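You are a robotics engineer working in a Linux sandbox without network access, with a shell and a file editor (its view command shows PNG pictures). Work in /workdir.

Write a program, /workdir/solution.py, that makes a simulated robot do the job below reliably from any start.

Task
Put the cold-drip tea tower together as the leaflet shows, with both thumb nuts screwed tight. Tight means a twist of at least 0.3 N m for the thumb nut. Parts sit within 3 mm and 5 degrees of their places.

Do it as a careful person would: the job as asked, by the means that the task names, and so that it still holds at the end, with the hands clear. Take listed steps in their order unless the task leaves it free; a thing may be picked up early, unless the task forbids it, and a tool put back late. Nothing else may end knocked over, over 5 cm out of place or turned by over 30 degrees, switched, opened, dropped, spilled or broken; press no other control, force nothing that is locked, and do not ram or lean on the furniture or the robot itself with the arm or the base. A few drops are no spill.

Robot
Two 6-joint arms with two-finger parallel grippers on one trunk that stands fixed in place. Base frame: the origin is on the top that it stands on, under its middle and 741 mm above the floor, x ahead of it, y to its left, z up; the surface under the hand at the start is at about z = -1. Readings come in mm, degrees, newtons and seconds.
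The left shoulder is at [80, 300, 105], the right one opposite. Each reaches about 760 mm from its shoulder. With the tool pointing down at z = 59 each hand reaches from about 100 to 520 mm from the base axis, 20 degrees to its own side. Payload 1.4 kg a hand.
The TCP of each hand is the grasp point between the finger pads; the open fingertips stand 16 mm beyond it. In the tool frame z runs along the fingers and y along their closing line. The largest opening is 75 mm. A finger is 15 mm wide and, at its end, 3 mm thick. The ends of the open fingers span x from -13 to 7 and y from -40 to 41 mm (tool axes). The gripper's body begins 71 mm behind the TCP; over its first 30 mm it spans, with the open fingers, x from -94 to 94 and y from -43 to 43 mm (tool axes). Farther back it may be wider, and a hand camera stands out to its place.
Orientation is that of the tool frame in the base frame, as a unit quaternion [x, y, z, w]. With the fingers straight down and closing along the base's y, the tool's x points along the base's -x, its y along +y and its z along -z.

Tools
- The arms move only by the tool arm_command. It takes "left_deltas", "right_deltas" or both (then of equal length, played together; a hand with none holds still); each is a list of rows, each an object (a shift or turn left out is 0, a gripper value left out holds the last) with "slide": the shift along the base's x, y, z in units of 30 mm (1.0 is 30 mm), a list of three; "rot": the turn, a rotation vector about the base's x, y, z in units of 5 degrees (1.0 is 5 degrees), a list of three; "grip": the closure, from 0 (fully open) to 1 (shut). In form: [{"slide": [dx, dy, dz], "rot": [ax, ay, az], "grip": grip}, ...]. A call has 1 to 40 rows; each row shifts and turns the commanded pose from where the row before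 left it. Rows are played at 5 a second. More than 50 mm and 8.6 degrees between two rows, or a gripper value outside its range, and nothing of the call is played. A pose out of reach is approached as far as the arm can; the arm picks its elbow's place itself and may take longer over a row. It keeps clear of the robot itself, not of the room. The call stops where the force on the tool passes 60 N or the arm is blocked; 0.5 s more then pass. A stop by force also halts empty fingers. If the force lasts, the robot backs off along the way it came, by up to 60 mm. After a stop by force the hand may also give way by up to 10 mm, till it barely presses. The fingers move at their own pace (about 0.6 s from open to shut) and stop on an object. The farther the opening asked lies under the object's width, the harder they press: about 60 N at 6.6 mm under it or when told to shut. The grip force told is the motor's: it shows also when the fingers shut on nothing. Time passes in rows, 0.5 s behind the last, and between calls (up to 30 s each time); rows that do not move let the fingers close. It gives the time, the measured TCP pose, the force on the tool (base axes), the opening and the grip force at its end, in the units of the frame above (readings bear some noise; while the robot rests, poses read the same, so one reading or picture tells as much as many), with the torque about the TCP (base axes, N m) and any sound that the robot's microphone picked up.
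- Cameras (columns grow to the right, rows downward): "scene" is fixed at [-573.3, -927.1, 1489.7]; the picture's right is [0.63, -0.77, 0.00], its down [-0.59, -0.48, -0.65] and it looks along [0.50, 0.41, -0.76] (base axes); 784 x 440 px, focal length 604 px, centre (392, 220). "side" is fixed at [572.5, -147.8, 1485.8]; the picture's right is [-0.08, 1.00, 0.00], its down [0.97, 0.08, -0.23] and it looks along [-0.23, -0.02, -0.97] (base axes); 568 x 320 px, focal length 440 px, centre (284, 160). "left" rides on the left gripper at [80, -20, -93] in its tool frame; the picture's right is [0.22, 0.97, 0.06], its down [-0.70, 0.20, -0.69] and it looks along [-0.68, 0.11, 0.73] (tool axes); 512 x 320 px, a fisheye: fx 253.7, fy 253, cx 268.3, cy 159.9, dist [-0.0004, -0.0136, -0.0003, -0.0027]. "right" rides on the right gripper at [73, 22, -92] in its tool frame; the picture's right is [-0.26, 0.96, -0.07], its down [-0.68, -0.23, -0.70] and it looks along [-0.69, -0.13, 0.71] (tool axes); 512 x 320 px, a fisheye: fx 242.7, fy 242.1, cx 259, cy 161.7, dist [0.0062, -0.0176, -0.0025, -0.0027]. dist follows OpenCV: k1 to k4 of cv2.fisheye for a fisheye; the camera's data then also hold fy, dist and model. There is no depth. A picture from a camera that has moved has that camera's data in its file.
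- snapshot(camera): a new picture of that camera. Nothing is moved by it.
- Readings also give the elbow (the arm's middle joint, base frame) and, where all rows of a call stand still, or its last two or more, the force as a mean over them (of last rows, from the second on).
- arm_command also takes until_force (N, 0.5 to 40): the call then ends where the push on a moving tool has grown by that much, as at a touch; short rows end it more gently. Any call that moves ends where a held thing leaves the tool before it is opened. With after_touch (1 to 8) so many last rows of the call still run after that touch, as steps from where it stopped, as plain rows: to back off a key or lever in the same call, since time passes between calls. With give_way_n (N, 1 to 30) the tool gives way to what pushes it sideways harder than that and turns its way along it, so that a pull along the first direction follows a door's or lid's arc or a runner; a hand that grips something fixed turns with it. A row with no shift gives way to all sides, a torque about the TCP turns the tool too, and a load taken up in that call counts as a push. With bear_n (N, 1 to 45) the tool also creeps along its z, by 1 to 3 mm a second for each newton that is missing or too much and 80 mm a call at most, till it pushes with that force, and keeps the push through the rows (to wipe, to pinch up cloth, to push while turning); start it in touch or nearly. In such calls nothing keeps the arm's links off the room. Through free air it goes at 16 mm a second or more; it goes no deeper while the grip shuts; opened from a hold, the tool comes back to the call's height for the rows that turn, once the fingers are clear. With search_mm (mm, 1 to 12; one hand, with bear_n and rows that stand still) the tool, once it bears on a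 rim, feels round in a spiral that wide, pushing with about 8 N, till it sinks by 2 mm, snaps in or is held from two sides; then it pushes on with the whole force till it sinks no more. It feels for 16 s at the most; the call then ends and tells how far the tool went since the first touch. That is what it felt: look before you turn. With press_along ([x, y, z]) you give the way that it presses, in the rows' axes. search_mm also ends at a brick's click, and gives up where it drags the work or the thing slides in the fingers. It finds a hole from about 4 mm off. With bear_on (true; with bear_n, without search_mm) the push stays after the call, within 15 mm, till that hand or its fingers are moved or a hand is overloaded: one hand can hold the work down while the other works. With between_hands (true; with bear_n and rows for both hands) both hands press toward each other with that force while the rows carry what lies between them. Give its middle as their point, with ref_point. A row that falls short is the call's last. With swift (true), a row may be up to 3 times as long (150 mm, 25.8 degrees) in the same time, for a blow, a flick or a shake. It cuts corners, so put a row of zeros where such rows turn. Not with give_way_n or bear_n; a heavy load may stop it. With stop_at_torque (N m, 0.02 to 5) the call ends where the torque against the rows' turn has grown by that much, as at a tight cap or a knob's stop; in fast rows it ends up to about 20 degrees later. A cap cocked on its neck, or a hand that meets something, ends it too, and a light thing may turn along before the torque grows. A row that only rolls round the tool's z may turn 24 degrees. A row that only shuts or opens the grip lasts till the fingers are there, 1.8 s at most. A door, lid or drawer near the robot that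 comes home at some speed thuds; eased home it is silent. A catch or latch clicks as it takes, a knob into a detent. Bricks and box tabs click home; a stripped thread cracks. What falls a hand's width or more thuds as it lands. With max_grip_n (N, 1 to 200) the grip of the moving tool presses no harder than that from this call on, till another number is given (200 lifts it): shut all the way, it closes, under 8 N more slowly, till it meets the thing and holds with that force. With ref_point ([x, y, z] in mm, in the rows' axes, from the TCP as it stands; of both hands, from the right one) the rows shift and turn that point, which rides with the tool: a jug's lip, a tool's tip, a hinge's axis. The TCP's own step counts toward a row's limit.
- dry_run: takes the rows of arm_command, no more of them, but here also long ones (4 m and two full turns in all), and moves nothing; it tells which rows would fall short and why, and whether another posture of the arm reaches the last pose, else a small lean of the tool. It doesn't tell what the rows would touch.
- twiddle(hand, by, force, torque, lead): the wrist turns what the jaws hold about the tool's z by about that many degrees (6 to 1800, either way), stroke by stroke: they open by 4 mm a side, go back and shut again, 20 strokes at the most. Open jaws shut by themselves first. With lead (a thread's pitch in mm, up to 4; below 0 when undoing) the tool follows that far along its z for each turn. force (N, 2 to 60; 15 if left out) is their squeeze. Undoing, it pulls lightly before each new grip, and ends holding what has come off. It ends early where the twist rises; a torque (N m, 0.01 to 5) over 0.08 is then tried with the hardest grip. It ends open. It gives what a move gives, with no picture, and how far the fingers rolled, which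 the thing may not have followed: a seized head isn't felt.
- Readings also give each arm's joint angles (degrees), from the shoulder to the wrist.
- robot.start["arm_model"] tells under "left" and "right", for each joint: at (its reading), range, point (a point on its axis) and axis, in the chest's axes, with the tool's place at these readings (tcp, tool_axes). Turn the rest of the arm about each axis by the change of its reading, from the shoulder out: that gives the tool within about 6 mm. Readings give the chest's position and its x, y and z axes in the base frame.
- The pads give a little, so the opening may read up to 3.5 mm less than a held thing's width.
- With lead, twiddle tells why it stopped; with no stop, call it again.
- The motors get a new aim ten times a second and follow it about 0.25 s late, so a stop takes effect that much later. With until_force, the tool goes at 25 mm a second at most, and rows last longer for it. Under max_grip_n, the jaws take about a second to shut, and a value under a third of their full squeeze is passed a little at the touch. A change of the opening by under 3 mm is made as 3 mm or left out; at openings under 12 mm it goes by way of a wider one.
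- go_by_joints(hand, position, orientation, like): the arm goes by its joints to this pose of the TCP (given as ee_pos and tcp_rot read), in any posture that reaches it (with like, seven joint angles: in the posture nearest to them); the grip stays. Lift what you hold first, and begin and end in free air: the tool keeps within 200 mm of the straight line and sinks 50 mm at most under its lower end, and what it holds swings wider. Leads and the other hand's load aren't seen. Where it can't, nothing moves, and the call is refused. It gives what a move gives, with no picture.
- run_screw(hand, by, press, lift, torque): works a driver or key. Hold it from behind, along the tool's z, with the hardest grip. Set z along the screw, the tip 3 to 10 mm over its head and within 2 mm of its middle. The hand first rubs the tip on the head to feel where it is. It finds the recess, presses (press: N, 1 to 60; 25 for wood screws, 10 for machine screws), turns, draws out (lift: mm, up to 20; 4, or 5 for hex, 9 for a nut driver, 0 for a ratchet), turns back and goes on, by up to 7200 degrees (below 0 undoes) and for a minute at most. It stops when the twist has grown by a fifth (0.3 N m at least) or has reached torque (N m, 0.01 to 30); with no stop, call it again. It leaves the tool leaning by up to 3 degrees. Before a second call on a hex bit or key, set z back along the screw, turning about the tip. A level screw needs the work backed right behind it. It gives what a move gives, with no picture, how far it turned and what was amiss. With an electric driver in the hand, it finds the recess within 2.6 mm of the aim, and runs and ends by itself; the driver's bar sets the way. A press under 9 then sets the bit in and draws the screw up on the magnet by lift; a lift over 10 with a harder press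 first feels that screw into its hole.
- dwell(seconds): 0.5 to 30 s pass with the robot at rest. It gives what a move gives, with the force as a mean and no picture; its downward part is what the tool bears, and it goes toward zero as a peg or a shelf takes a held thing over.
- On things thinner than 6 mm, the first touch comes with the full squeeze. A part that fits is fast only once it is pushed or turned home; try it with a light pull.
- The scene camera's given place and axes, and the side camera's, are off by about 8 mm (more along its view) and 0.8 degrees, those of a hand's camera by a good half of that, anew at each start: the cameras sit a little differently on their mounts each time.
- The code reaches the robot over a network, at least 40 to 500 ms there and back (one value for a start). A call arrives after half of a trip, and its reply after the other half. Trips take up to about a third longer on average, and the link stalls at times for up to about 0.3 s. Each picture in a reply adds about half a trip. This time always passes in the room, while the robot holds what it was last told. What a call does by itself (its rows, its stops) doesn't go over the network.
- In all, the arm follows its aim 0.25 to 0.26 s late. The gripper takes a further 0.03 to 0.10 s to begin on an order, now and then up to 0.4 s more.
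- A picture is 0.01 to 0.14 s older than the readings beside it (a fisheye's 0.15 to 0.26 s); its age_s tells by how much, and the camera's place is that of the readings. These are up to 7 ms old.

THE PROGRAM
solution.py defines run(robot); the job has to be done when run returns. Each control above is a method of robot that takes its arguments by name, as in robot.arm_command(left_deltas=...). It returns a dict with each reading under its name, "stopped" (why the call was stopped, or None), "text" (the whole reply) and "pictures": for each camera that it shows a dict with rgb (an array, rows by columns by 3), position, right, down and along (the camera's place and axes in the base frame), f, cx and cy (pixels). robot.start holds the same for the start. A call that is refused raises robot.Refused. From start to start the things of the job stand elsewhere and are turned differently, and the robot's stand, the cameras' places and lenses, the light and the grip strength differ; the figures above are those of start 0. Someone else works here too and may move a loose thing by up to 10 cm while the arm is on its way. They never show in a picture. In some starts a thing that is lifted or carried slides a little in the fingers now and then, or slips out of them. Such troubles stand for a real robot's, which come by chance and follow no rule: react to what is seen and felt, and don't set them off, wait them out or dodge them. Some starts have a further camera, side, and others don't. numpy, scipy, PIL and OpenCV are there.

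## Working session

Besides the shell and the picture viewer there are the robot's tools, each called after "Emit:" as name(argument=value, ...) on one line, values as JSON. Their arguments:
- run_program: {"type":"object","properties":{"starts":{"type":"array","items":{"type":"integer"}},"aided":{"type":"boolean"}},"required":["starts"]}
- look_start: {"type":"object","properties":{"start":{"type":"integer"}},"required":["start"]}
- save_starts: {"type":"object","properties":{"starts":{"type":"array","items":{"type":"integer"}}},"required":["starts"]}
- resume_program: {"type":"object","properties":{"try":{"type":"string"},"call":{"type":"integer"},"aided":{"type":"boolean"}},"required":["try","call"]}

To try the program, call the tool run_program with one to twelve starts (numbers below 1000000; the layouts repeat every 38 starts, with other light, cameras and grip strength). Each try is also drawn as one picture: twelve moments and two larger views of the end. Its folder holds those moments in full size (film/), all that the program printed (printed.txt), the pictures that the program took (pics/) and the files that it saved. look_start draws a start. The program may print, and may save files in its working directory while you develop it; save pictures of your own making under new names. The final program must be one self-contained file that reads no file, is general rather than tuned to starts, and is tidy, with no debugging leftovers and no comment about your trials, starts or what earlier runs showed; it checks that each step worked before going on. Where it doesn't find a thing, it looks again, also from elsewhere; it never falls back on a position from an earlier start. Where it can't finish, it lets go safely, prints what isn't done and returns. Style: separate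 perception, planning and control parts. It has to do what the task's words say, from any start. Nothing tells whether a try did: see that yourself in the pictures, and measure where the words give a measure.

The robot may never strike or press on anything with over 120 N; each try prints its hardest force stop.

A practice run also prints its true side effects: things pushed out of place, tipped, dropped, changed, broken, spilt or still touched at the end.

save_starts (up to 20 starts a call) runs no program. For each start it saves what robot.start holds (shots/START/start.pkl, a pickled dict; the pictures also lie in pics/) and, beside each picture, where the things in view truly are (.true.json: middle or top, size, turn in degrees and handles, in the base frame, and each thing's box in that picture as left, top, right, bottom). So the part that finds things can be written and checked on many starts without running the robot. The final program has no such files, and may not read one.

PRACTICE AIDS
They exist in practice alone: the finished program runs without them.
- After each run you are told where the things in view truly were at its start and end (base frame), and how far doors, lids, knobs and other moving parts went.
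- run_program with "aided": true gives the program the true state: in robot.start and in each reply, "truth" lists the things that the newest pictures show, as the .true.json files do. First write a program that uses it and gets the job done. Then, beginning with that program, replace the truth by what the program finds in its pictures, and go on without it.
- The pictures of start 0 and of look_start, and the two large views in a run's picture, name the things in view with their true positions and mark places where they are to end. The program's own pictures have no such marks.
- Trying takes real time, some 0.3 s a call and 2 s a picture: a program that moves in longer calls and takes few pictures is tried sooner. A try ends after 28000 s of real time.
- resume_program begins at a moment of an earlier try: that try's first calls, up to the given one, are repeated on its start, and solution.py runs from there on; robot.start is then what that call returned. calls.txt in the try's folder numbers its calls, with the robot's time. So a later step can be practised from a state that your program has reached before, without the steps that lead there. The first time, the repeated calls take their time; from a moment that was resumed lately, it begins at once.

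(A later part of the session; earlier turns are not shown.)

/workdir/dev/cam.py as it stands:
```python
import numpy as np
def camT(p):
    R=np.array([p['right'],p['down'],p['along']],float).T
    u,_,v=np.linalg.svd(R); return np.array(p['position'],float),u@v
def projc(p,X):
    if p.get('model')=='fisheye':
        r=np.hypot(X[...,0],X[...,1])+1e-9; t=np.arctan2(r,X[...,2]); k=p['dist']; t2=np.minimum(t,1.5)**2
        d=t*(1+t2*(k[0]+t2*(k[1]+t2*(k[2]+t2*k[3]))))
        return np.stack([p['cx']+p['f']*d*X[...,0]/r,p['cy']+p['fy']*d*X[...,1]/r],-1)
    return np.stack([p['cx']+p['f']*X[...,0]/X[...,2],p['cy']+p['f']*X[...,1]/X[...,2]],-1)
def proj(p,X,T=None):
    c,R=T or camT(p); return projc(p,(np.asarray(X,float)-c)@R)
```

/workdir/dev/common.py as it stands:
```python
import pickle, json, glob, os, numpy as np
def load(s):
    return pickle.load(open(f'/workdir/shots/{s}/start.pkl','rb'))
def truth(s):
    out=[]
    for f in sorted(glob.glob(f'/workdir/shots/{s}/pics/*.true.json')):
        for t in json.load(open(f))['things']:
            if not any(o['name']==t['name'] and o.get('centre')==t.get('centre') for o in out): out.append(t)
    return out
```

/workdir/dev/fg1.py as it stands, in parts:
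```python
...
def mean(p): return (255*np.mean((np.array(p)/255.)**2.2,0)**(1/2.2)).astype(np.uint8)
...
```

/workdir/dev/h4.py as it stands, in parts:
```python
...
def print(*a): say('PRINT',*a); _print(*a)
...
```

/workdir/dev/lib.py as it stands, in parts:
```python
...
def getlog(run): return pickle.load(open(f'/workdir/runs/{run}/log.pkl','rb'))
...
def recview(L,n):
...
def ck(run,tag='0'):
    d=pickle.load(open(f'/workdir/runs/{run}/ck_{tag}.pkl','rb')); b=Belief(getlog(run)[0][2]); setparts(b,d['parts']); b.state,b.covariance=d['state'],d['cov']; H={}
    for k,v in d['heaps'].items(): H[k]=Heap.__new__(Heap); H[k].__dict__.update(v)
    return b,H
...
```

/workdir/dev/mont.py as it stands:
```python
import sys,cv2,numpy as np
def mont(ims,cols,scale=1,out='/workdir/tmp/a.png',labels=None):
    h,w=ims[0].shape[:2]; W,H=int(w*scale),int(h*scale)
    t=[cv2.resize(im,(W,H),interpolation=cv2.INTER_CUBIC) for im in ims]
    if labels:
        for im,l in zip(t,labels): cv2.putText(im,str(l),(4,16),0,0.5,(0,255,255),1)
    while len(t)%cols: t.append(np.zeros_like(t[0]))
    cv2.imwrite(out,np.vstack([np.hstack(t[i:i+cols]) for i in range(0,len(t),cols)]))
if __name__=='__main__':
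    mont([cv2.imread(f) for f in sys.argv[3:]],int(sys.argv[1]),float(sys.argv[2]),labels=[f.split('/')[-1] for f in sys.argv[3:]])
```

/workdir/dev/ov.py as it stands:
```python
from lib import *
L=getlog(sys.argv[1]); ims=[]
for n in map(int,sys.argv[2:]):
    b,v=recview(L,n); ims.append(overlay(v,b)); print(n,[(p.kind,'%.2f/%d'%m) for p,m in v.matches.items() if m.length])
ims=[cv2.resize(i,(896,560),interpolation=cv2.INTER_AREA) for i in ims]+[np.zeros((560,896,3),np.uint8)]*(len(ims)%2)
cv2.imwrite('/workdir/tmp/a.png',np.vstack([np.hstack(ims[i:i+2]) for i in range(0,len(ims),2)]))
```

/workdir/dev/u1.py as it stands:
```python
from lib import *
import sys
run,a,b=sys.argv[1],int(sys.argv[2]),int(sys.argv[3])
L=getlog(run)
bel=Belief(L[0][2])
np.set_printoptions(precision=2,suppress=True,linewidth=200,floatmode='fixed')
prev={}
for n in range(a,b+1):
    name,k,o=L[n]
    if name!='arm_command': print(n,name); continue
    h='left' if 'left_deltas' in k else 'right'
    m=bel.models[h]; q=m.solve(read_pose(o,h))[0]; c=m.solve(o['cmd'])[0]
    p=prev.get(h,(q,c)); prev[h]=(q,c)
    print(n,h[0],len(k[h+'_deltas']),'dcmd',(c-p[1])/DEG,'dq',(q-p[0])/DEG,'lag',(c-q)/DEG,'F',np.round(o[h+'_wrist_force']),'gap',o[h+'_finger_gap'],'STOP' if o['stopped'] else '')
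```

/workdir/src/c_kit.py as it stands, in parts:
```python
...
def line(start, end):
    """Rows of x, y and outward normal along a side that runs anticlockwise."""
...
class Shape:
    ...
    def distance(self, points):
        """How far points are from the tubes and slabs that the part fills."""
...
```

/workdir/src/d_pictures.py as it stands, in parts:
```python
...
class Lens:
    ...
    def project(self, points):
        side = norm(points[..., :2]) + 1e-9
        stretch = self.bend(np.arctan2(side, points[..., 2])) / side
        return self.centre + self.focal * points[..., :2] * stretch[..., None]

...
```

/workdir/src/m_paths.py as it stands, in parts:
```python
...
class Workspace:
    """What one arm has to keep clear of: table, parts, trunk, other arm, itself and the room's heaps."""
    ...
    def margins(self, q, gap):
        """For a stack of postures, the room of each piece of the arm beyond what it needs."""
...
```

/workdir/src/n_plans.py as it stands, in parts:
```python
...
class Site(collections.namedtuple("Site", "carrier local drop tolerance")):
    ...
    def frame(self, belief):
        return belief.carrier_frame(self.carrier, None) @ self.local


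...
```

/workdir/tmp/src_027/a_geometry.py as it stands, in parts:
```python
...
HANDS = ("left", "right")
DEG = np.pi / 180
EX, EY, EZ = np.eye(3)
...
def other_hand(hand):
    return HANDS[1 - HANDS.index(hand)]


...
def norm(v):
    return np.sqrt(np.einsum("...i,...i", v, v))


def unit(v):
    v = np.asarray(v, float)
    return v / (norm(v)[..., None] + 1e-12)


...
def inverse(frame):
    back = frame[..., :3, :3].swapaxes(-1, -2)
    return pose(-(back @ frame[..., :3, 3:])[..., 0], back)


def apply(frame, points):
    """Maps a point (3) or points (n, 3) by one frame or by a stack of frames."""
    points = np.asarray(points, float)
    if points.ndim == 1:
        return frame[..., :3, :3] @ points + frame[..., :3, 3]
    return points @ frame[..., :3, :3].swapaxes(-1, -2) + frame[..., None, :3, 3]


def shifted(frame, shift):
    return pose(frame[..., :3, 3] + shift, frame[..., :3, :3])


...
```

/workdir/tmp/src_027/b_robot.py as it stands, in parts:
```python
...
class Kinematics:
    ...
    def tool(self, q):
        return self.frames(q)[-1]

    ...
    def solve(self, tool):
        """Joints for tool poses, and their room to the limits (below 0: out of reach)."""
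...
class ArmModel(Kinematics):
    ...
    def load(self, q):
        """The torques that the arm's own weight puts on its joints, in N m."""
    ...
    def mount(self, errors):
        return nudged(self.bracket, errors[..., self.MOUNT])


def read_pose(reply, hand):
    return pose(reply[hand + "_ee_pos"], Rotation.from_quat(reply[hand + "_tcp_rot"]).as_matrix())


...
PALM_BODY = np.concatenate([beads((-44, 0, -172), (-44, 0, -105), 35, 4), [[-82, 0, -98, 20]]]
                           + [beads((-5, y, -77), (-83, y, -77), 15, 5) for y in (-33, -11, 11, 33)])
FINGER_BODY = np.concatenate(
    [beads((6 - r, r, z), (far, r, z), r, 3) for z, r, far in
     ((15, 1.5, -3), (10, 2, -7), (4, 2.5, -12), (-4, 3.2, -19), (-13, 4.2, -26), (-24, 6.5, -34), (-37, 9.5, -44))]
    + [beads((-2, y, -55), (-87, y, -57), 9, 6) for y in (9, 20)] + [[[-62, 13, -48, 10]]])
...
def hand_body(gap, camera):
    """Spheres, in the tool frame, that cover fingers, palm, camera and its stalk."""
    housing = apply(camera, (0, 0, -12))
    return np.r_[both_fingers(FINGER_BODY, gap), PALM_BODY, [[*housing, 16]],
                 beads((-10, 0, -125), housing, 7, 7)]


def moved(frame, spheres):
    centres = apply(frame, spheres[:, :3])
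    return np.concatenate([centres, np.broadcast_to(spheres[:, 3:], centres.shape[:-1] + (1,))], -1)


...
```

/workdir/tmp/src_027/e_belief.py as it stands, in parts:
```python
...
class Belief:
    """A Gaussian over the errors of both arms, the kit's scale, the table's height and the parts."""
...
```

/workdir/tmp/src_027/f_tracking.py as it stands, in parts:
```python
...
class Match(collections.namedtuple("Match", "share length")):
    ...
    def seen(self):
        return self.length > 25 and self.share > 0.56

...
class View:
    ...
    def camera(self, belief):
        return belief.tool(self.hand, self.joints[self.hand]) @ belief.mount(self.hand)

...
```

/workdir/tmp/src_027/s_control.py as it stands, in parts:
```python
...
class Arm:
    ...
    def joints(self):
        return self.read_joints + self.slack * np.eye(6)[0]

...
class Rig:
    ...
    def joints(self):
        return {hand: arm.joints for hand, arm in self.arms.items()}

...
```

```bash
cd /workdir/dev; python u1.py 028_start52 356 364 | cut -c1-190; cat > x.py <<'E'
from lib import *
L=getlog('028_start52'); bel=Belief(L[0][2])
for n in range(356,363):
    o=L[n][2]
    if 'right_ee_pos' in o: print(n,o['right_joint angles'],o['right_moment'],bel.models['right'].solve(o['cmd'])[0]/DEG)
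L=getlog('028_start54')
for n in range(617,631):
    o=L[n][2]
    if 'left_ee_pos' in o: print(n,o['left_ee_pos'],o['left_wrist_force'],o['left_moment'])
b,v=recview(L,620); _,H=ck('028_start54','9')
for n in (619,621,622,628):
    q=b.models['left'].solve(read_pose(L[n][2],'left'))[0]
    print(n,Workspace(b,list(H.values()),'left',v.joints).margins(q[None],74))
for n in (620,626,633):
  for t in L[n][2]['truth']:
    if 'base' in t['name'] or n==620: print(n,t['name'],t['centre'],t.get('size'),t.get('yaw'))
E
python x.py; python ov.py 028_start54 620 626
```

```text
356 r 16 dcmd [0.00 0.00 0.00 0.00 0.00 0.00] dq [0.00 0.00 0.00 0.00 0.00 0.00] lag [-0.26 -0.75  1.73 -0.28 -0.32 -0.94] F [-9.00 -5.00 -5.00] gap 40.8 
357 snapshot
358 r 1 dcmd [-0.13 -0.68  0.73 -0.50  0.03 -0.42] dq [-0.15 -0.39  0.68 -0.23  0.03 -0.20] lag [-0.24 -1.04  1.78 -0.55 -0.32 -1.16] F [ 2.00  3.00 -0.00] gap 40.8 
359 r 1 dcmd [-0.10 -0.19  0.36 -0.09 -0.08 -0.35] dq [-0.00  0.44 -1.35  0.91 -0.18 -0.98] lag [-0.34 -1.66  3.49 -1.55 -0.22 -0.54] F [-8.00 -3.00 -4.00] gap 40.8 
360 r 1 dcmd [-0.05 -0.24 -0.49 -0.57  0.09  0.57] dq [-0.06 -0.24 -0.10 -0.12  0.01 -0.07] lag [-0.33 -1.66  3.10 -1.99 -0.14  0.11] F [9.00 5.00 3.00] gap 40.8 
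361 r 2 dcmd [-0.03 -0.06 -0.02 -0.08  0.07  0.58] dq [-0.06 -0.44  0.34 -0.46  0.09  0.76] lag [-0.29 -1.28  2.74 -1.61 -0.17 -0.08] F [-7.00 -4.00 -3.00] gap 40.8 
362 r 1 dcmd [0.00 0.00 0.00 0.00 0.00 0.00] dq [ 0.06 -0.03 -0.01 -0.83 -2.12  0.13] lag [-0.35 -1.25  2.75 -0.78  1.96 -0.21] F [-6.00 -1.00 -2.00] gap 0.0 
363 r 1 dcmd [0.00 0.00 0.00 0.00 0.00 0.00] dq [-0.03 -0.26  1.11 -0.73  1.57  0.06] lag [-0.32 -0.98  1.64 -0.05  0.39 -0.26] F [6.00 4.00 2.00] gap 40.5 
364 r 12 dcmd [ -6.78   4.66 -11.57  19.28  -3.73 -14.09] dq [ -6.70   4.46 -12.14  19.78  -2.57 -13.24] lag [-0.40 -0.78  2.20 -0.55 -0.77 -1.11] F [-7.00 -2.00 -3.00] gap 40.5 
356 [45.6, 36.3, 0.0, 46.4, 68.5, 26.7, -55.3] [0.02, -0.08, -0.02] [ 45.39  35.45  48.37  67.96 -63.5  -56.08]
358 [45.5, 35.8, 0.0, 47.5, 67.8, 26.8, -55.3] [-0.01, 0.03, -0.02] [ 45.26  34.77  49.1   67.46 -63.47 -56.5 ]
359 [45.5, 36.1, 0.0, 46.2, 68.7, 26.7, -56.3] [-0.03, -0.06, -0.06] [ 45.16  34.58  49.46  67.38 -63.56 -56.85]
360 [45.4, 35.9, 0.0, 46.0, 68.6, 26.7, -56.2] [-0.04, 0.05, 0.05] [ 45.12  34.34  48.97  66.81 -63.47 -56.28]
361 [45.4, 35.6, 0.0, 46.1, 68.4, 26.7, -55.7] [0.05, -0.03, -0.01] [ 45.09  34.28  48.95  66.73 -63.4  -55.7 ]
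362 [45.5, 35.4, 0.0, 46.4, 67.4, 24.6, -55.4] [0.11, -0.05, 0.03] [ 45.09  34.28  48.95  66.73 -63.4  -55.7 ]
617 [248.4, -43.2, 285.8] [-1.1, 2.7, -3.2] [-0.03, -0.05, -0.06]
618 [248.3, -43.0, 285.7] [-1.5, 3.1, -4.0] [-0.06, 0.0, 0.03]
619 [216.7, -229.4, 181.4] [-2.8, 6.4, -2.4] [-0.12, 0.03, 0.1]
621 [217.8, -222.9, 120.8] [1.7, -6.6, 7.1] [0.9, 0.31, 0.03]
622 [217.5, -228.5, 120.5] [1.6, -6.1, 9.1] [1.44, 0.44, 0.05]
623 [222.0, -226.1, 155.6] [-2.8, 4.7, -2.2] [-0.09, -0.03, 0.03]
624 [222.0, -226.1, 155.6] [-2.0, 5.5, -3.0] [-0.04, -0.01, 0.01]
625 [220.1, -224.1, 171.6] [-2.8, 9.7, -10.5] [-0.94, -0.37, -0.02]
627 [215.1, -227.9, 124.9] [-0.1, -1.6, 2.6] [0.07, 0.01, 0.06]
628 [216.8, -235.2, 122.9] [2.2, -6.9, 6.9] [1.01, 0.29, -0.02]
629 [217.6, -233.3, 169.7] [-3.3, 9.3, -3.7] [-0.03, -0.05, -0.01]
630 [245.6, 523.9, 457.1] [-0.9, 1.2, 0.9] [0.11, -0.03, -0.03]
619 [[ 68.6   68.72  15.41  62.65  45.57 234.81]]
621 [[ 29.45  43.71   7.25  63.5   50.23 215.85]]
622 [[ 25.    39.14  12.27  62.71  50.12 215.5 ]]
628 [[ 21.1   35.71  18.97  61.98  50.08 216.12]]
620 marble tower base [182.0, -52.0, 105.0] [196.0, 112.0, 222.0] -175.0
620 glass carafe [182.0, -53.0, 50.0] [53.0, 53.0, 82.0] 63.0
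620 walnut shelf [182.0, -52.0, 109.0] [172.0, 69.0, 11.0] -175.0
620 walnut shelf [183.0, -51.0, 197.0] [172.0, 69.0, 11.0] 5.0
620 short glass beaker [181.0, -52.0, 131.0] [47.0, 47.0, 62.0] 122.0
620 tall glass beaker [232.0, -266.0, 38.0] [54.0, 54.0, 88.0] 177.0
620 leaf press [181.0, -52.0, 150.0] [38.0, 38.0, 62.0] -8.0
620 walnut lid [398.0, -428.0, 8.0] [55.0, 55.0, 29.0] 108.0
620 brass sleeve [112.0, -59.0, 153.0] [17.0, 17.0, 77.0] 177.0
620 brass sleeve [252.0, -45.0, 153.0] [17.0, 17.0, 77.0] -119.0
620 thumb nut [252.0, -45.0, 213.0] [26.0, 26.0, 21.0] -109.0
620 thumb nut [113.0, -58.0, 213.0] [26.0, 26.0, 21.0] -158.0
620 leaflet [625.0, -407.0, 125.0] [417.0, 191.0, 263.0] -83.0
626 marble tower base [183.0, -57.0, 105.0] [196.0, 112.0, 222.0] -175.0
633 marble tower base [185.0, -62.0, 105.0] [196.0, 112.0, 222.0] -174.0
620 [('lid', '0.91/210'), ('tall beaker', '1.43/220')]
626 [('lid', '0.88/210'), ('tall beaker', '1.40/236')]
```

View /workdir/tmp/a.png

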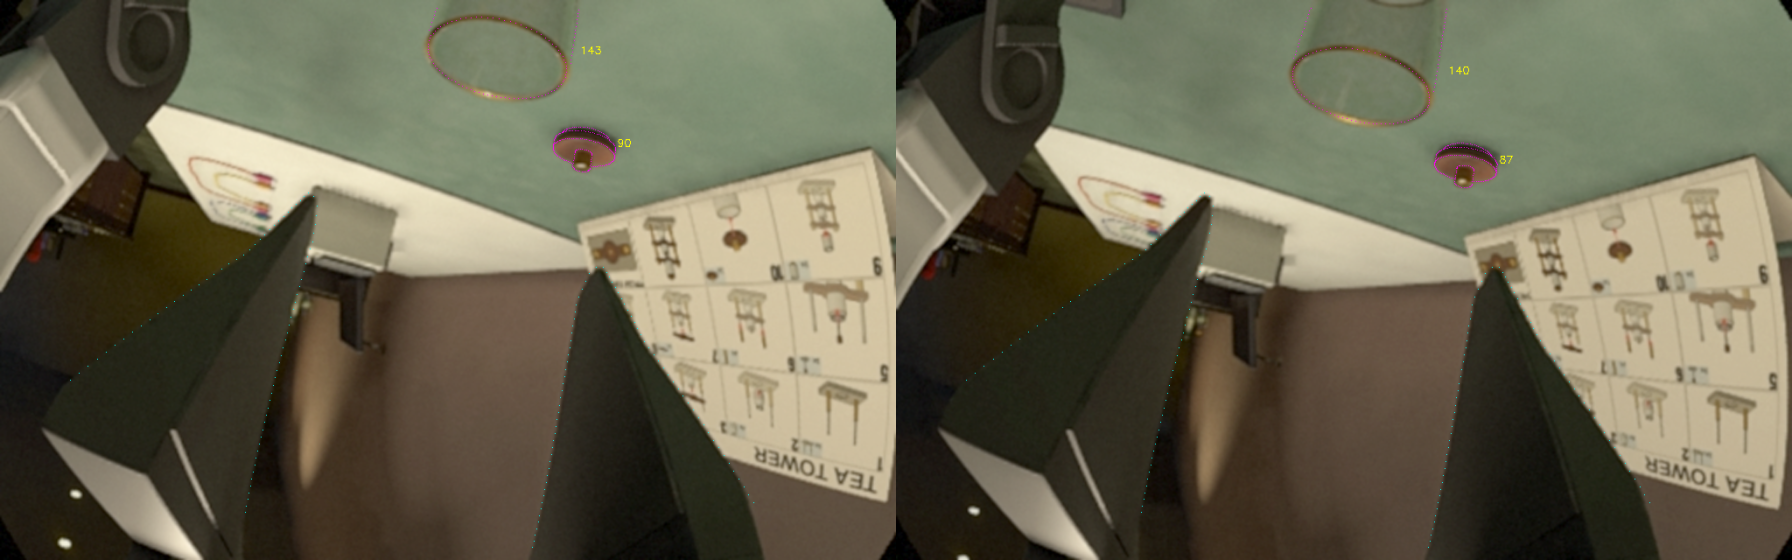

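```bash
cd /workdir/dev; sed -n 140,190p ../src/b_robot.py; cat > x.py <<'E'
from lib import *
L=getlog('028_start54')
b,v=recview(L,620); _,H=ck('028_start54','9')
print('mount',b.mount('left'))
for n,dy in ((617,0),(619,0),(621,0),(622,-5),(623,-5),(625,-5),(627,-5),(628,-10),(629,-10)):
    q=b.models['left'].solve(read_pose(L[n][2],'left'))[0]; T=b.tool('left',q)
    S=hand_body(74,b.mount('left')); W=moved(T,S)
    out=[]
    for p in b.parts:
        if p.kind in('shelf','short beaker','nut'):
            F=shifted(b.frame(p),dy*EY); d=b.scale*p.shape.distance(apply(inverse(F),W[:,:3])/b.scale)-W[:,3]; i=d.argmin()
            out.append('%s z%.0f d%.0f %s'%(p.kind[:5],F[2,3],d[i],S[i].round()))
    F=np.array(L[n][2]['left_wrist_force']); M=np.array(L[n][2]['left_moment'])
    print(n,'cam',(T@b.mount('left'))[:3,3].round(),out)
E
python x.py
```

```text
def beads(start, end, radius, count):
    """Spheres (x, y, z, r) along a line."""
    return np.c_[np.linspace(start, end, count), np.broadcast_to(radius, count)]


TRUNK_BODY = np.r_[beads((0, 0, 0), (0, 0, 60), 70, 2), beads((0, 0, 120), (0, 0, 760), 38, 17)]
UPPER_ARM_BODY = beads((0, 0, 10), (0, 0, 264), [52, 42, 36, 36, 36, 42, 52], 7)
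FOREARM_BODY = beads((20, 0, 50), (245, 0, 60), [48, 36, 33, 33, 33, 33, 36, 44], 8)
WRIST_BODY = np.array([[30, 0, -30, 36], [60, 0, -74, 42.0]])
PALM_BODY = np.concatenate([beads((-44, 0, -172), (-44, 0, -105), 35, 4), [[-82, 0, -98, 20]]]
                           + [beads((-5, y, -77), (-83, y, -77), 15, 5) for y in (-33, -11, 11, 33)])
FINGER_BODY = np.concatenate(
    [beads((6 - r, r, z), (far, r, z), r, 3) for z, r, far in
     ((15, 1.5, -3), (10, 2, -7), (4, 2.5, -12), (-4, 3.2, -19), (-13, 4.2, -26), (-24, 6.5, -34), (-37, 9.5, -44))]
    + [beads((-2, y, -55), (-87, y, -57), 9, 6) for y in (9, 20)] + [[[-62, 13, -48, 10]]])
ROUGH_HAND_BODY = np.array([[0, 0, -10, 50], [-40, 0, -75, 75], [-44, 0, -160, 40], [70, 0, -105, 55.0]])
FINGER_OUTLINE = np.array([[-57.6, 2.7, -43], [-25.2, 0.4, -7], [-5.7, -0.4, 13.6], [3.8, 0.1, 16.4],
                           [6, 2.6, 16.7], [6.3, 7.6, -12.3], [6.1, 25, -53.5], [1.4, 27.1, -61.7]])
PAD = np.array([-2.0, 0.0, 6.0])


def foot_distance(points):
    """How far points are from the blocks on which the arms stand."""
    side = corner_distance(np.abs(points[..., 0] - 60) - 44, np.abs(np.abs(points[..., 1]) - 300) - 110)
    return corner_distance(side, points[..., 2] - 62)


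def both_fingers(rows, gap):
    """Points or spheres of one finger, repeated for the two fingers at an opening."""
    one, other = rows.copy(), rows.copy()
    one[:, 1], other[:, 1] = rows[:, 1] + gap / 2, -rows[:, 1] - gap / 2
    return np.r_[one, other]


def hand_body(gap, camera):
    """Spheres, in the tool frame, that cover fingers, palm, camera and its stalk."""
    housing = apply(camera, (0, 0, -12))
    return np.r_[both_fingers(FINGER_BODY, gap), PALM_BODY, [[*housing, 16]],
                 beads((-10, 0, -125), housing, 7, 7)]


def moved(frame, spheres):
    centres = apply(frame, spheres[:, :3])
    return np.concatenate([centres, np.broadcast_to(spheres[:, 3:], centres.shape[:-1] + (1,))], -1)


def arm_body(frames):
    links = UPPER_ARM_BODY, FOREARM_BODY, WRIST_BODY
    return np.concatenate([moved(frame, link) for frame, link in zip(frames, links)], -2)
mount [[  0.26  -0.75  -0.6   66.37]
 [  0.96   0.23   0.13 -15.16]
 [  0.04  -0.62   0.79 -82.3 ]
 [  0.     0.     0.     1.  ]]
617 cam [160.  17. 270.] ['shelf z103 d147 [ 74. -17. -92.  16.]', 'shelf z191 d64 [  4. -38.  15.   2.]', 'short z99 d106 [ 74. -17. -92.  16.]', 'nut z202 d78 [ 74. -17. -92.  16.]', 'nut z202 d47 [  4. -38.  15.   2.]']
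619 cam [ 177. -131.  180.] ['shelf z103 d59 [ 74. -17. -92.  16.]', 'shelf z191 d18 [ 74. -17. -92.  16.]', 'short z99 d32 [ 74. -17. -92.  16.]', 'nut z202 d62 [ 74. -17. -92.  16.]', 'nut z202 d78 [ 74. -17. -92.  16.]']
621 cam [ 180. -123.  121.] ['shelf z103 d10 [ 74. -17. -92.  16.]', 'shelf z191 d42 [  18.   -6. -114.    7.]', 'short z99 d20 [ 74. -17. -92.  16.]', 'nut z202 d76 [ -44.    0. -172.   35.]', 'nut z202 d61 [ -44.    0. -172.   35.]']
622 cam [ 180. -128.  121.] ['shelf z103 d10 [ 74. -17. -92.  16.]', 'shelf z191 d42 [  18.   -6. -114.    7.]', 'short z99 d20 [ 74. -17. -92.  16.]', 'nut z202 d76 [ -44.    0. -172.   35.]', 'nut z202 d60 [ -44.    0. -172.   35.]']
623 cam [ 184. -127.  156.] ['shelf z103 d33 [ 74. -17. -92.  16.]', 'shelf z191 d25 [ 74. -17. -92.  16.]', 'short z99 d19 [ 74. -17. -92.  16.]', 'nut z202 d71 [ 74. -17. -92.  16.]', 'nut z202 d76 [ -44.    0. -172.   35.]']
625 cam [ 181. -125.  173.] ['shelf z103 d48 [ 74. -17. -92.  16.]', 'shelf z191 d12 [ 74. -17. -92.  16.]', 'short z99 d20 [ 74. -17. -92.  16.]', 'nut z202 d61 [ 74. -17. -92.  16.]', 'nut z202 d70 [ 74. -17. -92.  16.]']
627 cam [ 178. -128.  124.] ['shelf z103 d11 [ 74. -17. -92.  16.]', 'shelf z191 d40 [  18.   -6. -114.    7.]', 'short z99 d20 [ 74. -17. -92.  16.]', 'nut z202 d74 [ -44.    0. -172.   35.]', 'nut z202 d61 [ -44.    0. -172.   35.]']
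628 cam [ 179. -135.  122.] ['shelf z103 d12 [ 74. -17. -92.  16.]', 'shelf z191 d43 [  18.   -6. -114.    7.]', 'short z99 d22 [ 74. -17. -92.  16.]', 'nut z202 d77 [ -44.    0. -172.   35.]', 'nut z202 d61 [ -44.    0. -172.   35.]']
629 cam [ 179. -134.  168.] ['shelf z103 d45 [ 74. -17. -92.  16.]', 'shelf z191 d18 [ 74. -17. -92.  16.]', 'short z99 d22 [ 74. -17. -92.  16.]', 'nut z202 d64 [ 74. -17. -92.  16.]', 'nut z202 d75 [ 74. -17. -92.  16.]']
```

```bash
cd /workdir/dev; cat > x.py <<'E'
from lib import *
L=getlog('028_start54')
b,v=recview(L,620)
G=np.stack(np.meshgrid(*[np.arange(-50,51,2.)]*3),-1).reshape(-1,3)
for n,dy in ((619,0),(621,0),(622,-5),(625,-5),(627,-5),(628,-10),(629,-10)):
    q=b.models['left'].solve(read_pose(L[n][2],'left'))[0]; C=b.tool('left',q)@b.mount('left'); P=G+[0,0,-12]
    for p in b.parts:
        if p.kind=='shelf':
            F=shifted(b.frame(p),dy*EY); d=p.shape.distance(apply(inverse(F)@C,P)/b.scale); I=P[d<0]
            if len(I): k=norm(I-[0,0,-12]).argmin(); print(n,F[2,3].round(),I[k],norm(I[k]-[0,0,-12]).round(),'up in cam',C[2,:3])
# pictures in which the other hand's camera is near and in view
best=[]
for run in ['028_start%d'%s for s in range(52,64)]:
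    L=getlog(run); b=Belief(L[0][2])
    for n,(nm,k,o) in enumerate(L):
        if 'rec' not in o: continue
        d=o['rec']; h=d['hand']; g=other_hand(h); b.state=d['state']
        C=inverse(b.tool(h,d['joints'][h])@b.mount(h))@b.tool(g,d['joints'][g])@b.mount(g); p=C[:3,3]
        if p[2]>0 and abs(p[0]/p[2])<1 and abs(p[1]/p[2])<.45: best.append((norm(p).round(),run,n,(inverse(C)[:3,3]/norm(p)).round(1)))
best.sort(key=lambda x:x[0]); seen=set()
for x in best:
    if (x[1],x[2]//60) not in seen and len(seen)<14: seen.add((x[1],x[2]//60)); print(x)
E
python x.py; cat t14.py
```

```text
619 191.0 [ 16.  10. -42.] 35.0 up in cam [-0.23  0.97 -0.12]
621 103.0 [ 12. -10. -34.] 27.0 up in cam [-0.21  0.97 -0.13]
622 103.0 [ 12. -10. -34.] 27.0 up in cam [-0.21  0.97 -0.13]
625 191.0 [  8.  16. -34.] 28.0 up in cam [-0.21  0.97 -0.14]
627 103.0 [ 12. -12. -34.] 28.0 up in cam [-0.22  0.97 -0.12]
628 103.0 [ 12. -10. -36.] 29.0 up in cam [-0.22  0.97 -0.12]
629 103.0 [ 40. -50. -26.] 66.0 up in cam [-0.22  0.97 -0.12]
629 191.0 [  4.  20. -40.] 35.0 up in cam [-0.22  0.97 -0.12]
(np.float64(217.0), '028_start52', 377, array([ 0.7, -0.6,  0.4]))
(np.float64(227.0), '028_start62', 640, array([-0.7, -0.5,  0.5]))
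(np.float64(248.0), '028_start58', 1020, array([ 1. , -0.3, -0. ]))
(np.float64(256.0), '028_start56', 393, array([-0.7, -0.7,  0.1]))
(np.float64(260.0), '028_start52', 432, array([ 0.9, -0.4,  0.3]))
(np.float64(273.0), '028_start61', 655, array([-0.4, -0.8,  0.4]))
(np.float64(285.0), '028_start63', 792, array([-0.5, -0.8,  0.4]))
(np.float64(301.0), '028_start55', 666, array([-0.9, -0.4,  0.2]))
(np.float64(305.0), '028_start60', 712, array([-0.8, -0.6, -0.2]))
(np.float64(306.0), '028_start52', 641, array([-0.3, -0.9, -0.2]))
(np.float64(309.0), '028_start54', 615, array([-0.7, -0.7, -0.1]))
(np.float64(358.0), '028_start58', 167, array([-0.5, -0.2, -0.8]))
(np.float64(359.0), '028_start58', 279, array([-0.4, -0. , -0.9]))
(np.float64(359.0), '028_start58', 786, array([-0.5, -0.3, -0.8]))
from lib import *
def crop(v,b,p,k=5):
    c=apply(b.frame(p,v.joints),p.shape.middle); u=np.round(v.lens.project(apply(inverse(v.camera(b)),c)))
    im=cv2.resize(cv2.getRectSubPix(np.uint8(255*(v.picture.rgb[...,::-1]/255.)**.7),(73,73),tuple(map(float,u))),None,fx=k,fy=k,interpolation=cv2.INTER_CUBIC)
    e=v.edges(b,[p])
    if e:
        t=traces_of(v,b,e)[p].measure(v.picture,2)
        for x,c,o in zip(t.pixels,t.clear,t.offsets): cv2.circle(im,tuple(np.int32((x-u+36.5)*k)),1,(255,0,255) if c>.5 and abs(o)<1.2 else (255,255,0),-1)
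        cv2.putText(im,'%.2f'%t.match(CLARITY[p.kind]).share,(5,20),0,.6,(255,255,255))
    return im
if __name__=='__main__':
    run,N='027_start17',(549,553,556,558)
    L=getlog(run); b,v=recview(L,N[-1]); b.covariance=ck(run,'7')[0].covariance
    p=max([p for p in b.parts if p.kind=='nut'],key=lambda p:v.match(p).length); V=[logview(L,n) for n in N]; F=Finder(Tracker(b),V); rows=[]; l=b.local(p); rec=b.saved()
    for g in (l,l@list(fallen_poses('nut',b.scale))[-1]):
        b.restore(rec); print(F.try_at(p,g,.7,6),b.local(p)[:3,3]); rows.append(np.hstack([crop(v,b,p) for v in V]))
    cv2.imwrite('/workdir/tmp/a.png',np.vstack(rows))
```

```bash
cd /workdir/dev; cat > u3.py <<'E'
from lib import *
ims=[]
for run,n in [(52,377),(62,640),(58,1020),(56,393),(52,432),(61,655),(60,712),(52,641)]:
    L=getlog('028_start%d'%run); b,v=recview(L,n); g=other_hand(v.hand)
    T=inverse(v.camera(b))@b.tool(g,v.joints[g]); C=T@b.mount(g); u=v.lens.project(apply(C,(0,0,-15))); k=4
    im=cv2.resize(cv2.getRectSubPix(np.uint8(255*(v.picture.rgb[...,::-1]/255.)**.6),(111,111),tuple(map(float,u))),None,fx=k,fy=k,interpolation=cv2.INTER_CUBIC)
    px=lambda P: tuple(np.int32((v.lens.project(P)-u+55.5)*k))
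    for s in moved(T,hand_body(40,b.mount(g))[2*len(FINGER_BODY)+len(PALM_BODY):]):
        e=unit(np.cross(s[:3],EY)); f=unit(np.cross(s[:3],e))
        for a in np.arange(0,6.28,.2): cv2.circle(im,px(s[:3]+s[3]*(np.cos(a)*e+np.sin(a)*f)),1,(255,0,255),-1)
    for ax,c in zip(np.eye(3),[(0,0,255),(0,255,0),(255,0,0)]): cv2.line(im,px(C[:3,3]),px(apply(C,15*ax)),c,1)
    for P in ([12,-10,-34],[8,16,-34]): cv2.circle(im,px(apply(C,np.array(P)*[1 if g=='left' else -1,1,1])),3,(0,255,255),-1)
    ims.append(im)
cv2.imwrite('../tmp/a.png',np.vstack([np.hstack(ims[:4]),np.hstack(ims[4:])]))
E
python u3.py
```

```text
(no output)
```

View /workdir/tmp/a.png

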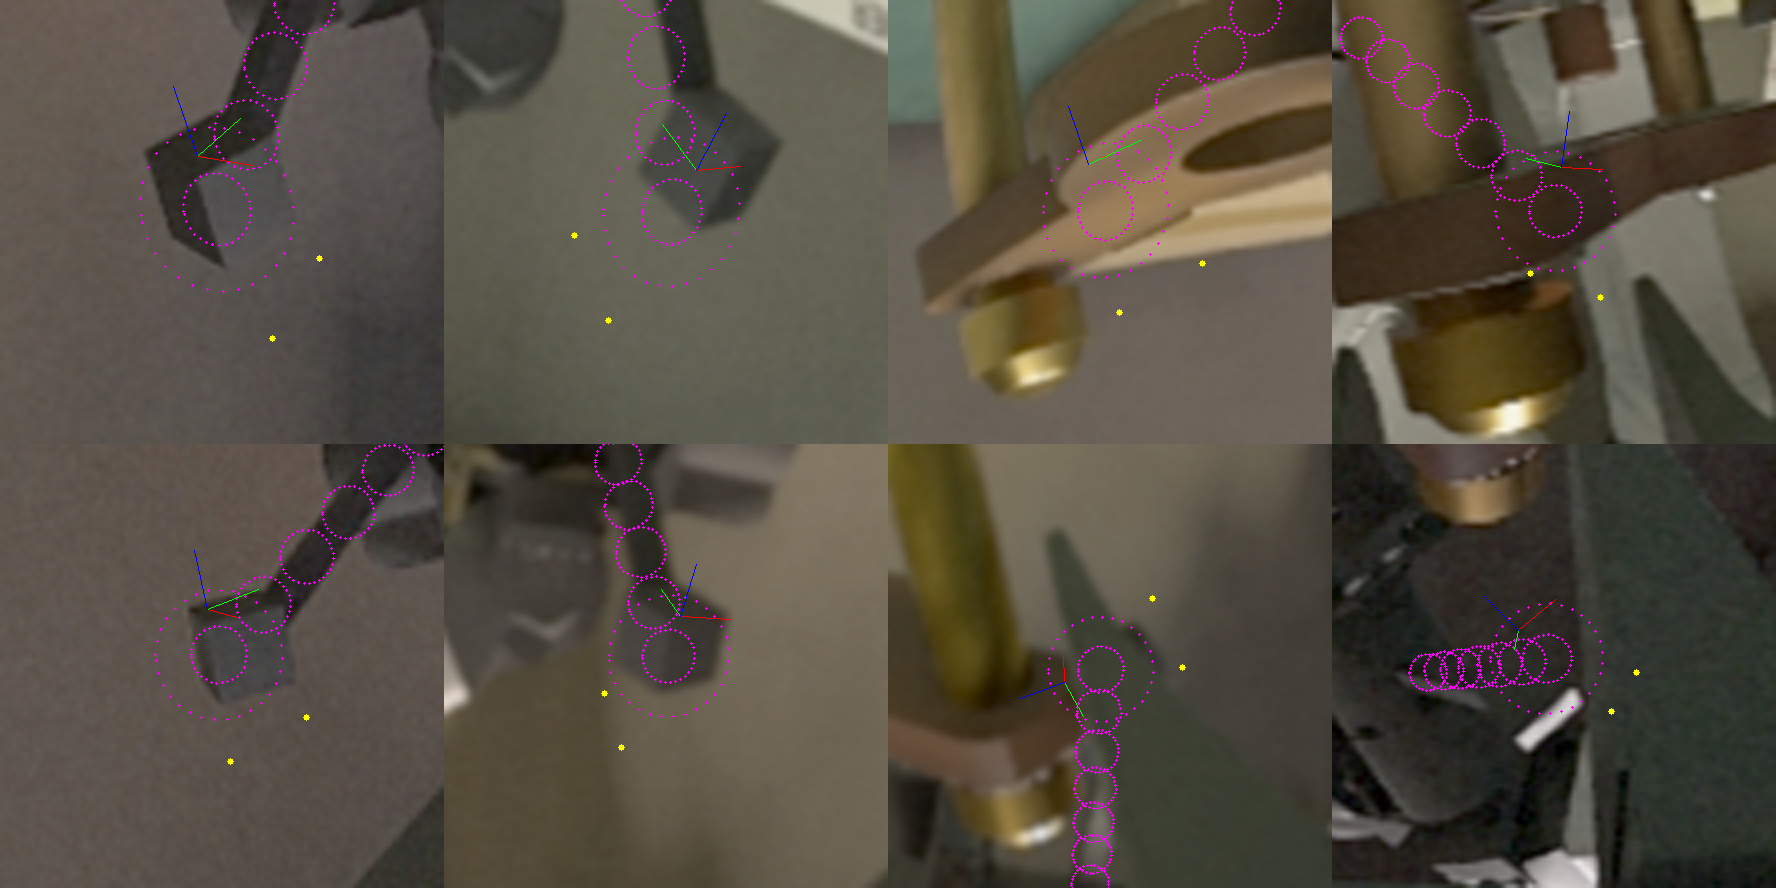

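```bash
cd /workdir/dev; cat > x.py <<'E'
from lib import *
M={h:[] for h in HANDS}
for st in range(38):
    b=Belief(load(st))
    for h in HANDS: M[h].append(b.models[h].bracket)
for h in HANDS:
    A=np.array(M[h]); print(h,A.mean(0)[:3].round(2),A[:,:3,3].std(0),A[:,:3,3].min(0),A[:,:3,3].max(0))
for s in (52,62,56,61,54):
    b=Belief(getlog('028_start%d'%s)[0][2]); print(s,[b.models[h].bracket[:3,3] for h in HANDS])
E
python x.py; sed -i 's/hand_body(40,b.mount(g))/hand_body(40,MEAN[g])/; s/^ims=\[\]/ims=[]; MEAN={h:np.mean([Belief(load(st)).models[h].bracket for st in range(38)],0) for h in HANDS}/; s/(58,1020),(56,393)/(63,792),(55,666)/; s/(60,712),(52,641)/(54,615),(58,279)/' u3.py; python u3.py
```

```text
left [[  0.21  -0.73  -0.65  78.91]
 [  0.98   0.16   0.13 -16.29]
 [  0.01  -0.66   0.75 -93.09]] [3.4  3.36 1.76] [ 72.82 -21.97 -96.02] [ 85.54 -10.39 -90.16]
right [[ -0.2   -0.73  -0.65  81.54]
 [  0.98  -0.15  -0.12  16.77]
 [ -0.01  -0.66   0.75 -93.45]] [3.19 3.58 1.99] [ 72.95  10.03 -96.59] [ 86.34  22.85 -90.15]
52 [array([ 82.96, -10.32, -91.5 ]), array([ 84.08,  20.06, -93.18])]
62 [array([ 77.7 ,  -8.5 , -92.43]), array([ 84.62,  10.04, -95.9 ])]
56 [array([ 80.67, -16.54, -89.83]), array([ 83.93,  14.83, -93.02])]
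61 [array([ 77.6 , -19.27, -94.53]), array([ 82.78,  13.29, -95.55])]
54 [array([ 73.99, -12.17, -90.95]), array([ 76.57,  16.7 , -92.99])]
```

View /workdir/tmp/a.png

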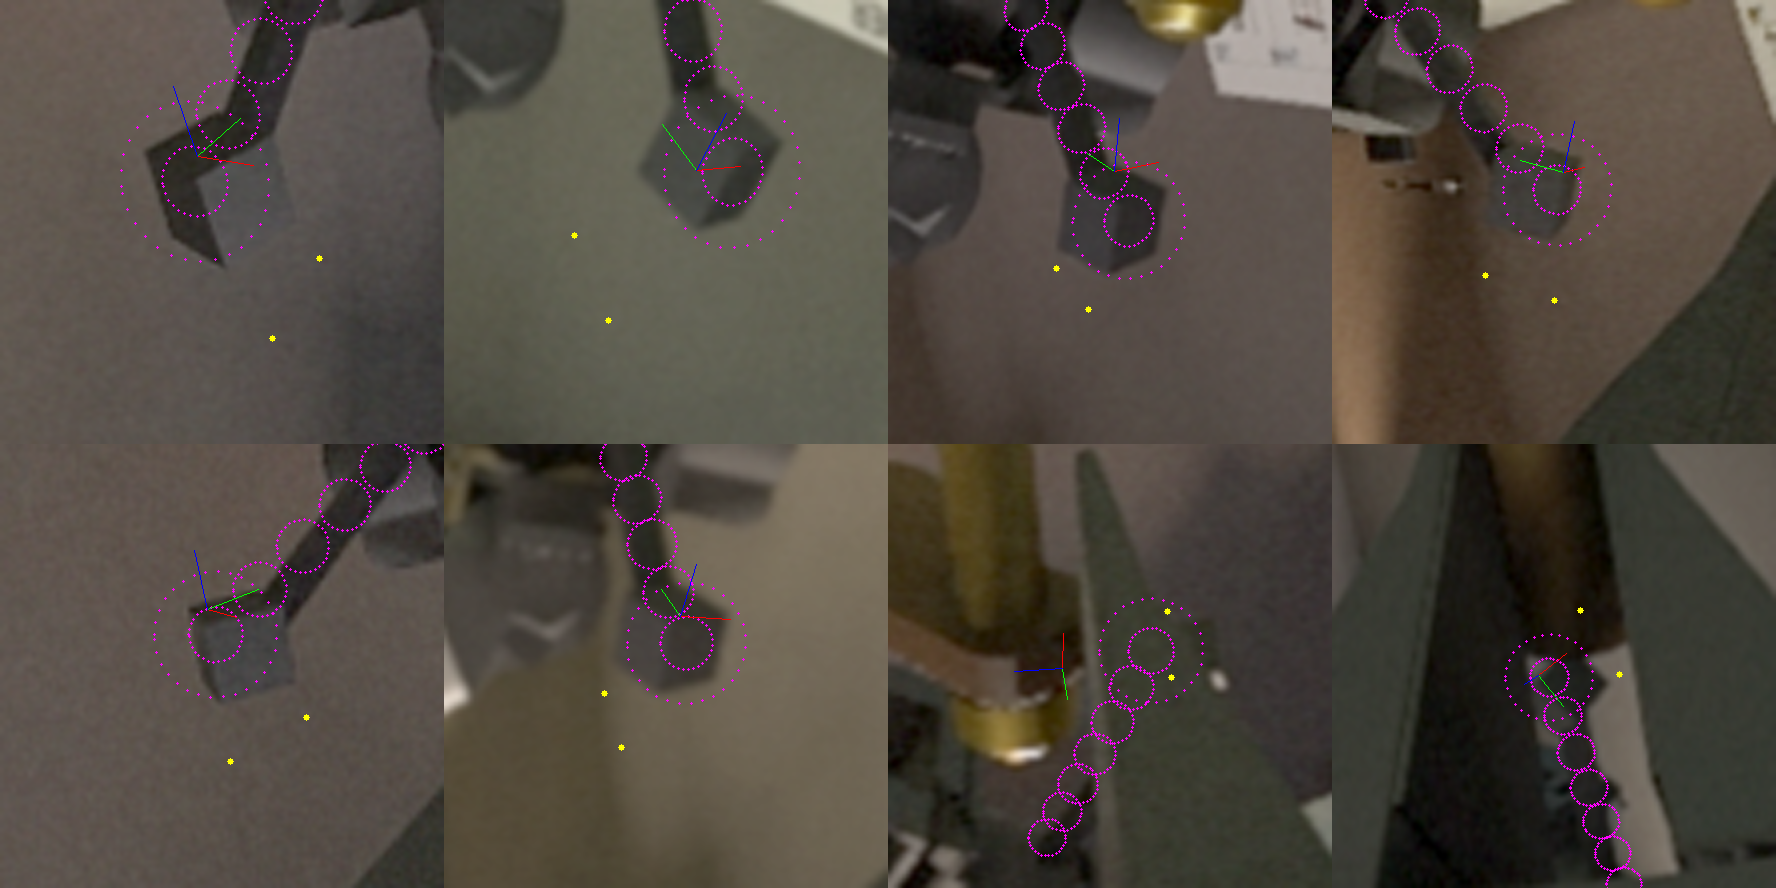

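```bash
cd /workdir/dev; sed -i 's/MEAN\[g\])/b.models[g].bracket)/; s/; MEAN=.*//' u3.py; python u3.py; python -c "
import cv2; a=cv2.imread('../tmp/a.png'); cv2.imwrite('../tmp/a.png',cv2.resize(a,None,fx=.7,fy=.7,interpolation=cv2.INTER_AREA))"; grep -n "hand_body" ../src/*.py
```

```text
../src/b_robot.py:175:def hand_body(gap, camera):
../src/f_tracking.py:82:                        arm_body(links), moved(links[-1], hand_body(self.gaps[other], belief.mount(other)))]
../src/m_paths.py:63:        spheres = hand_body(gap, mount)
```

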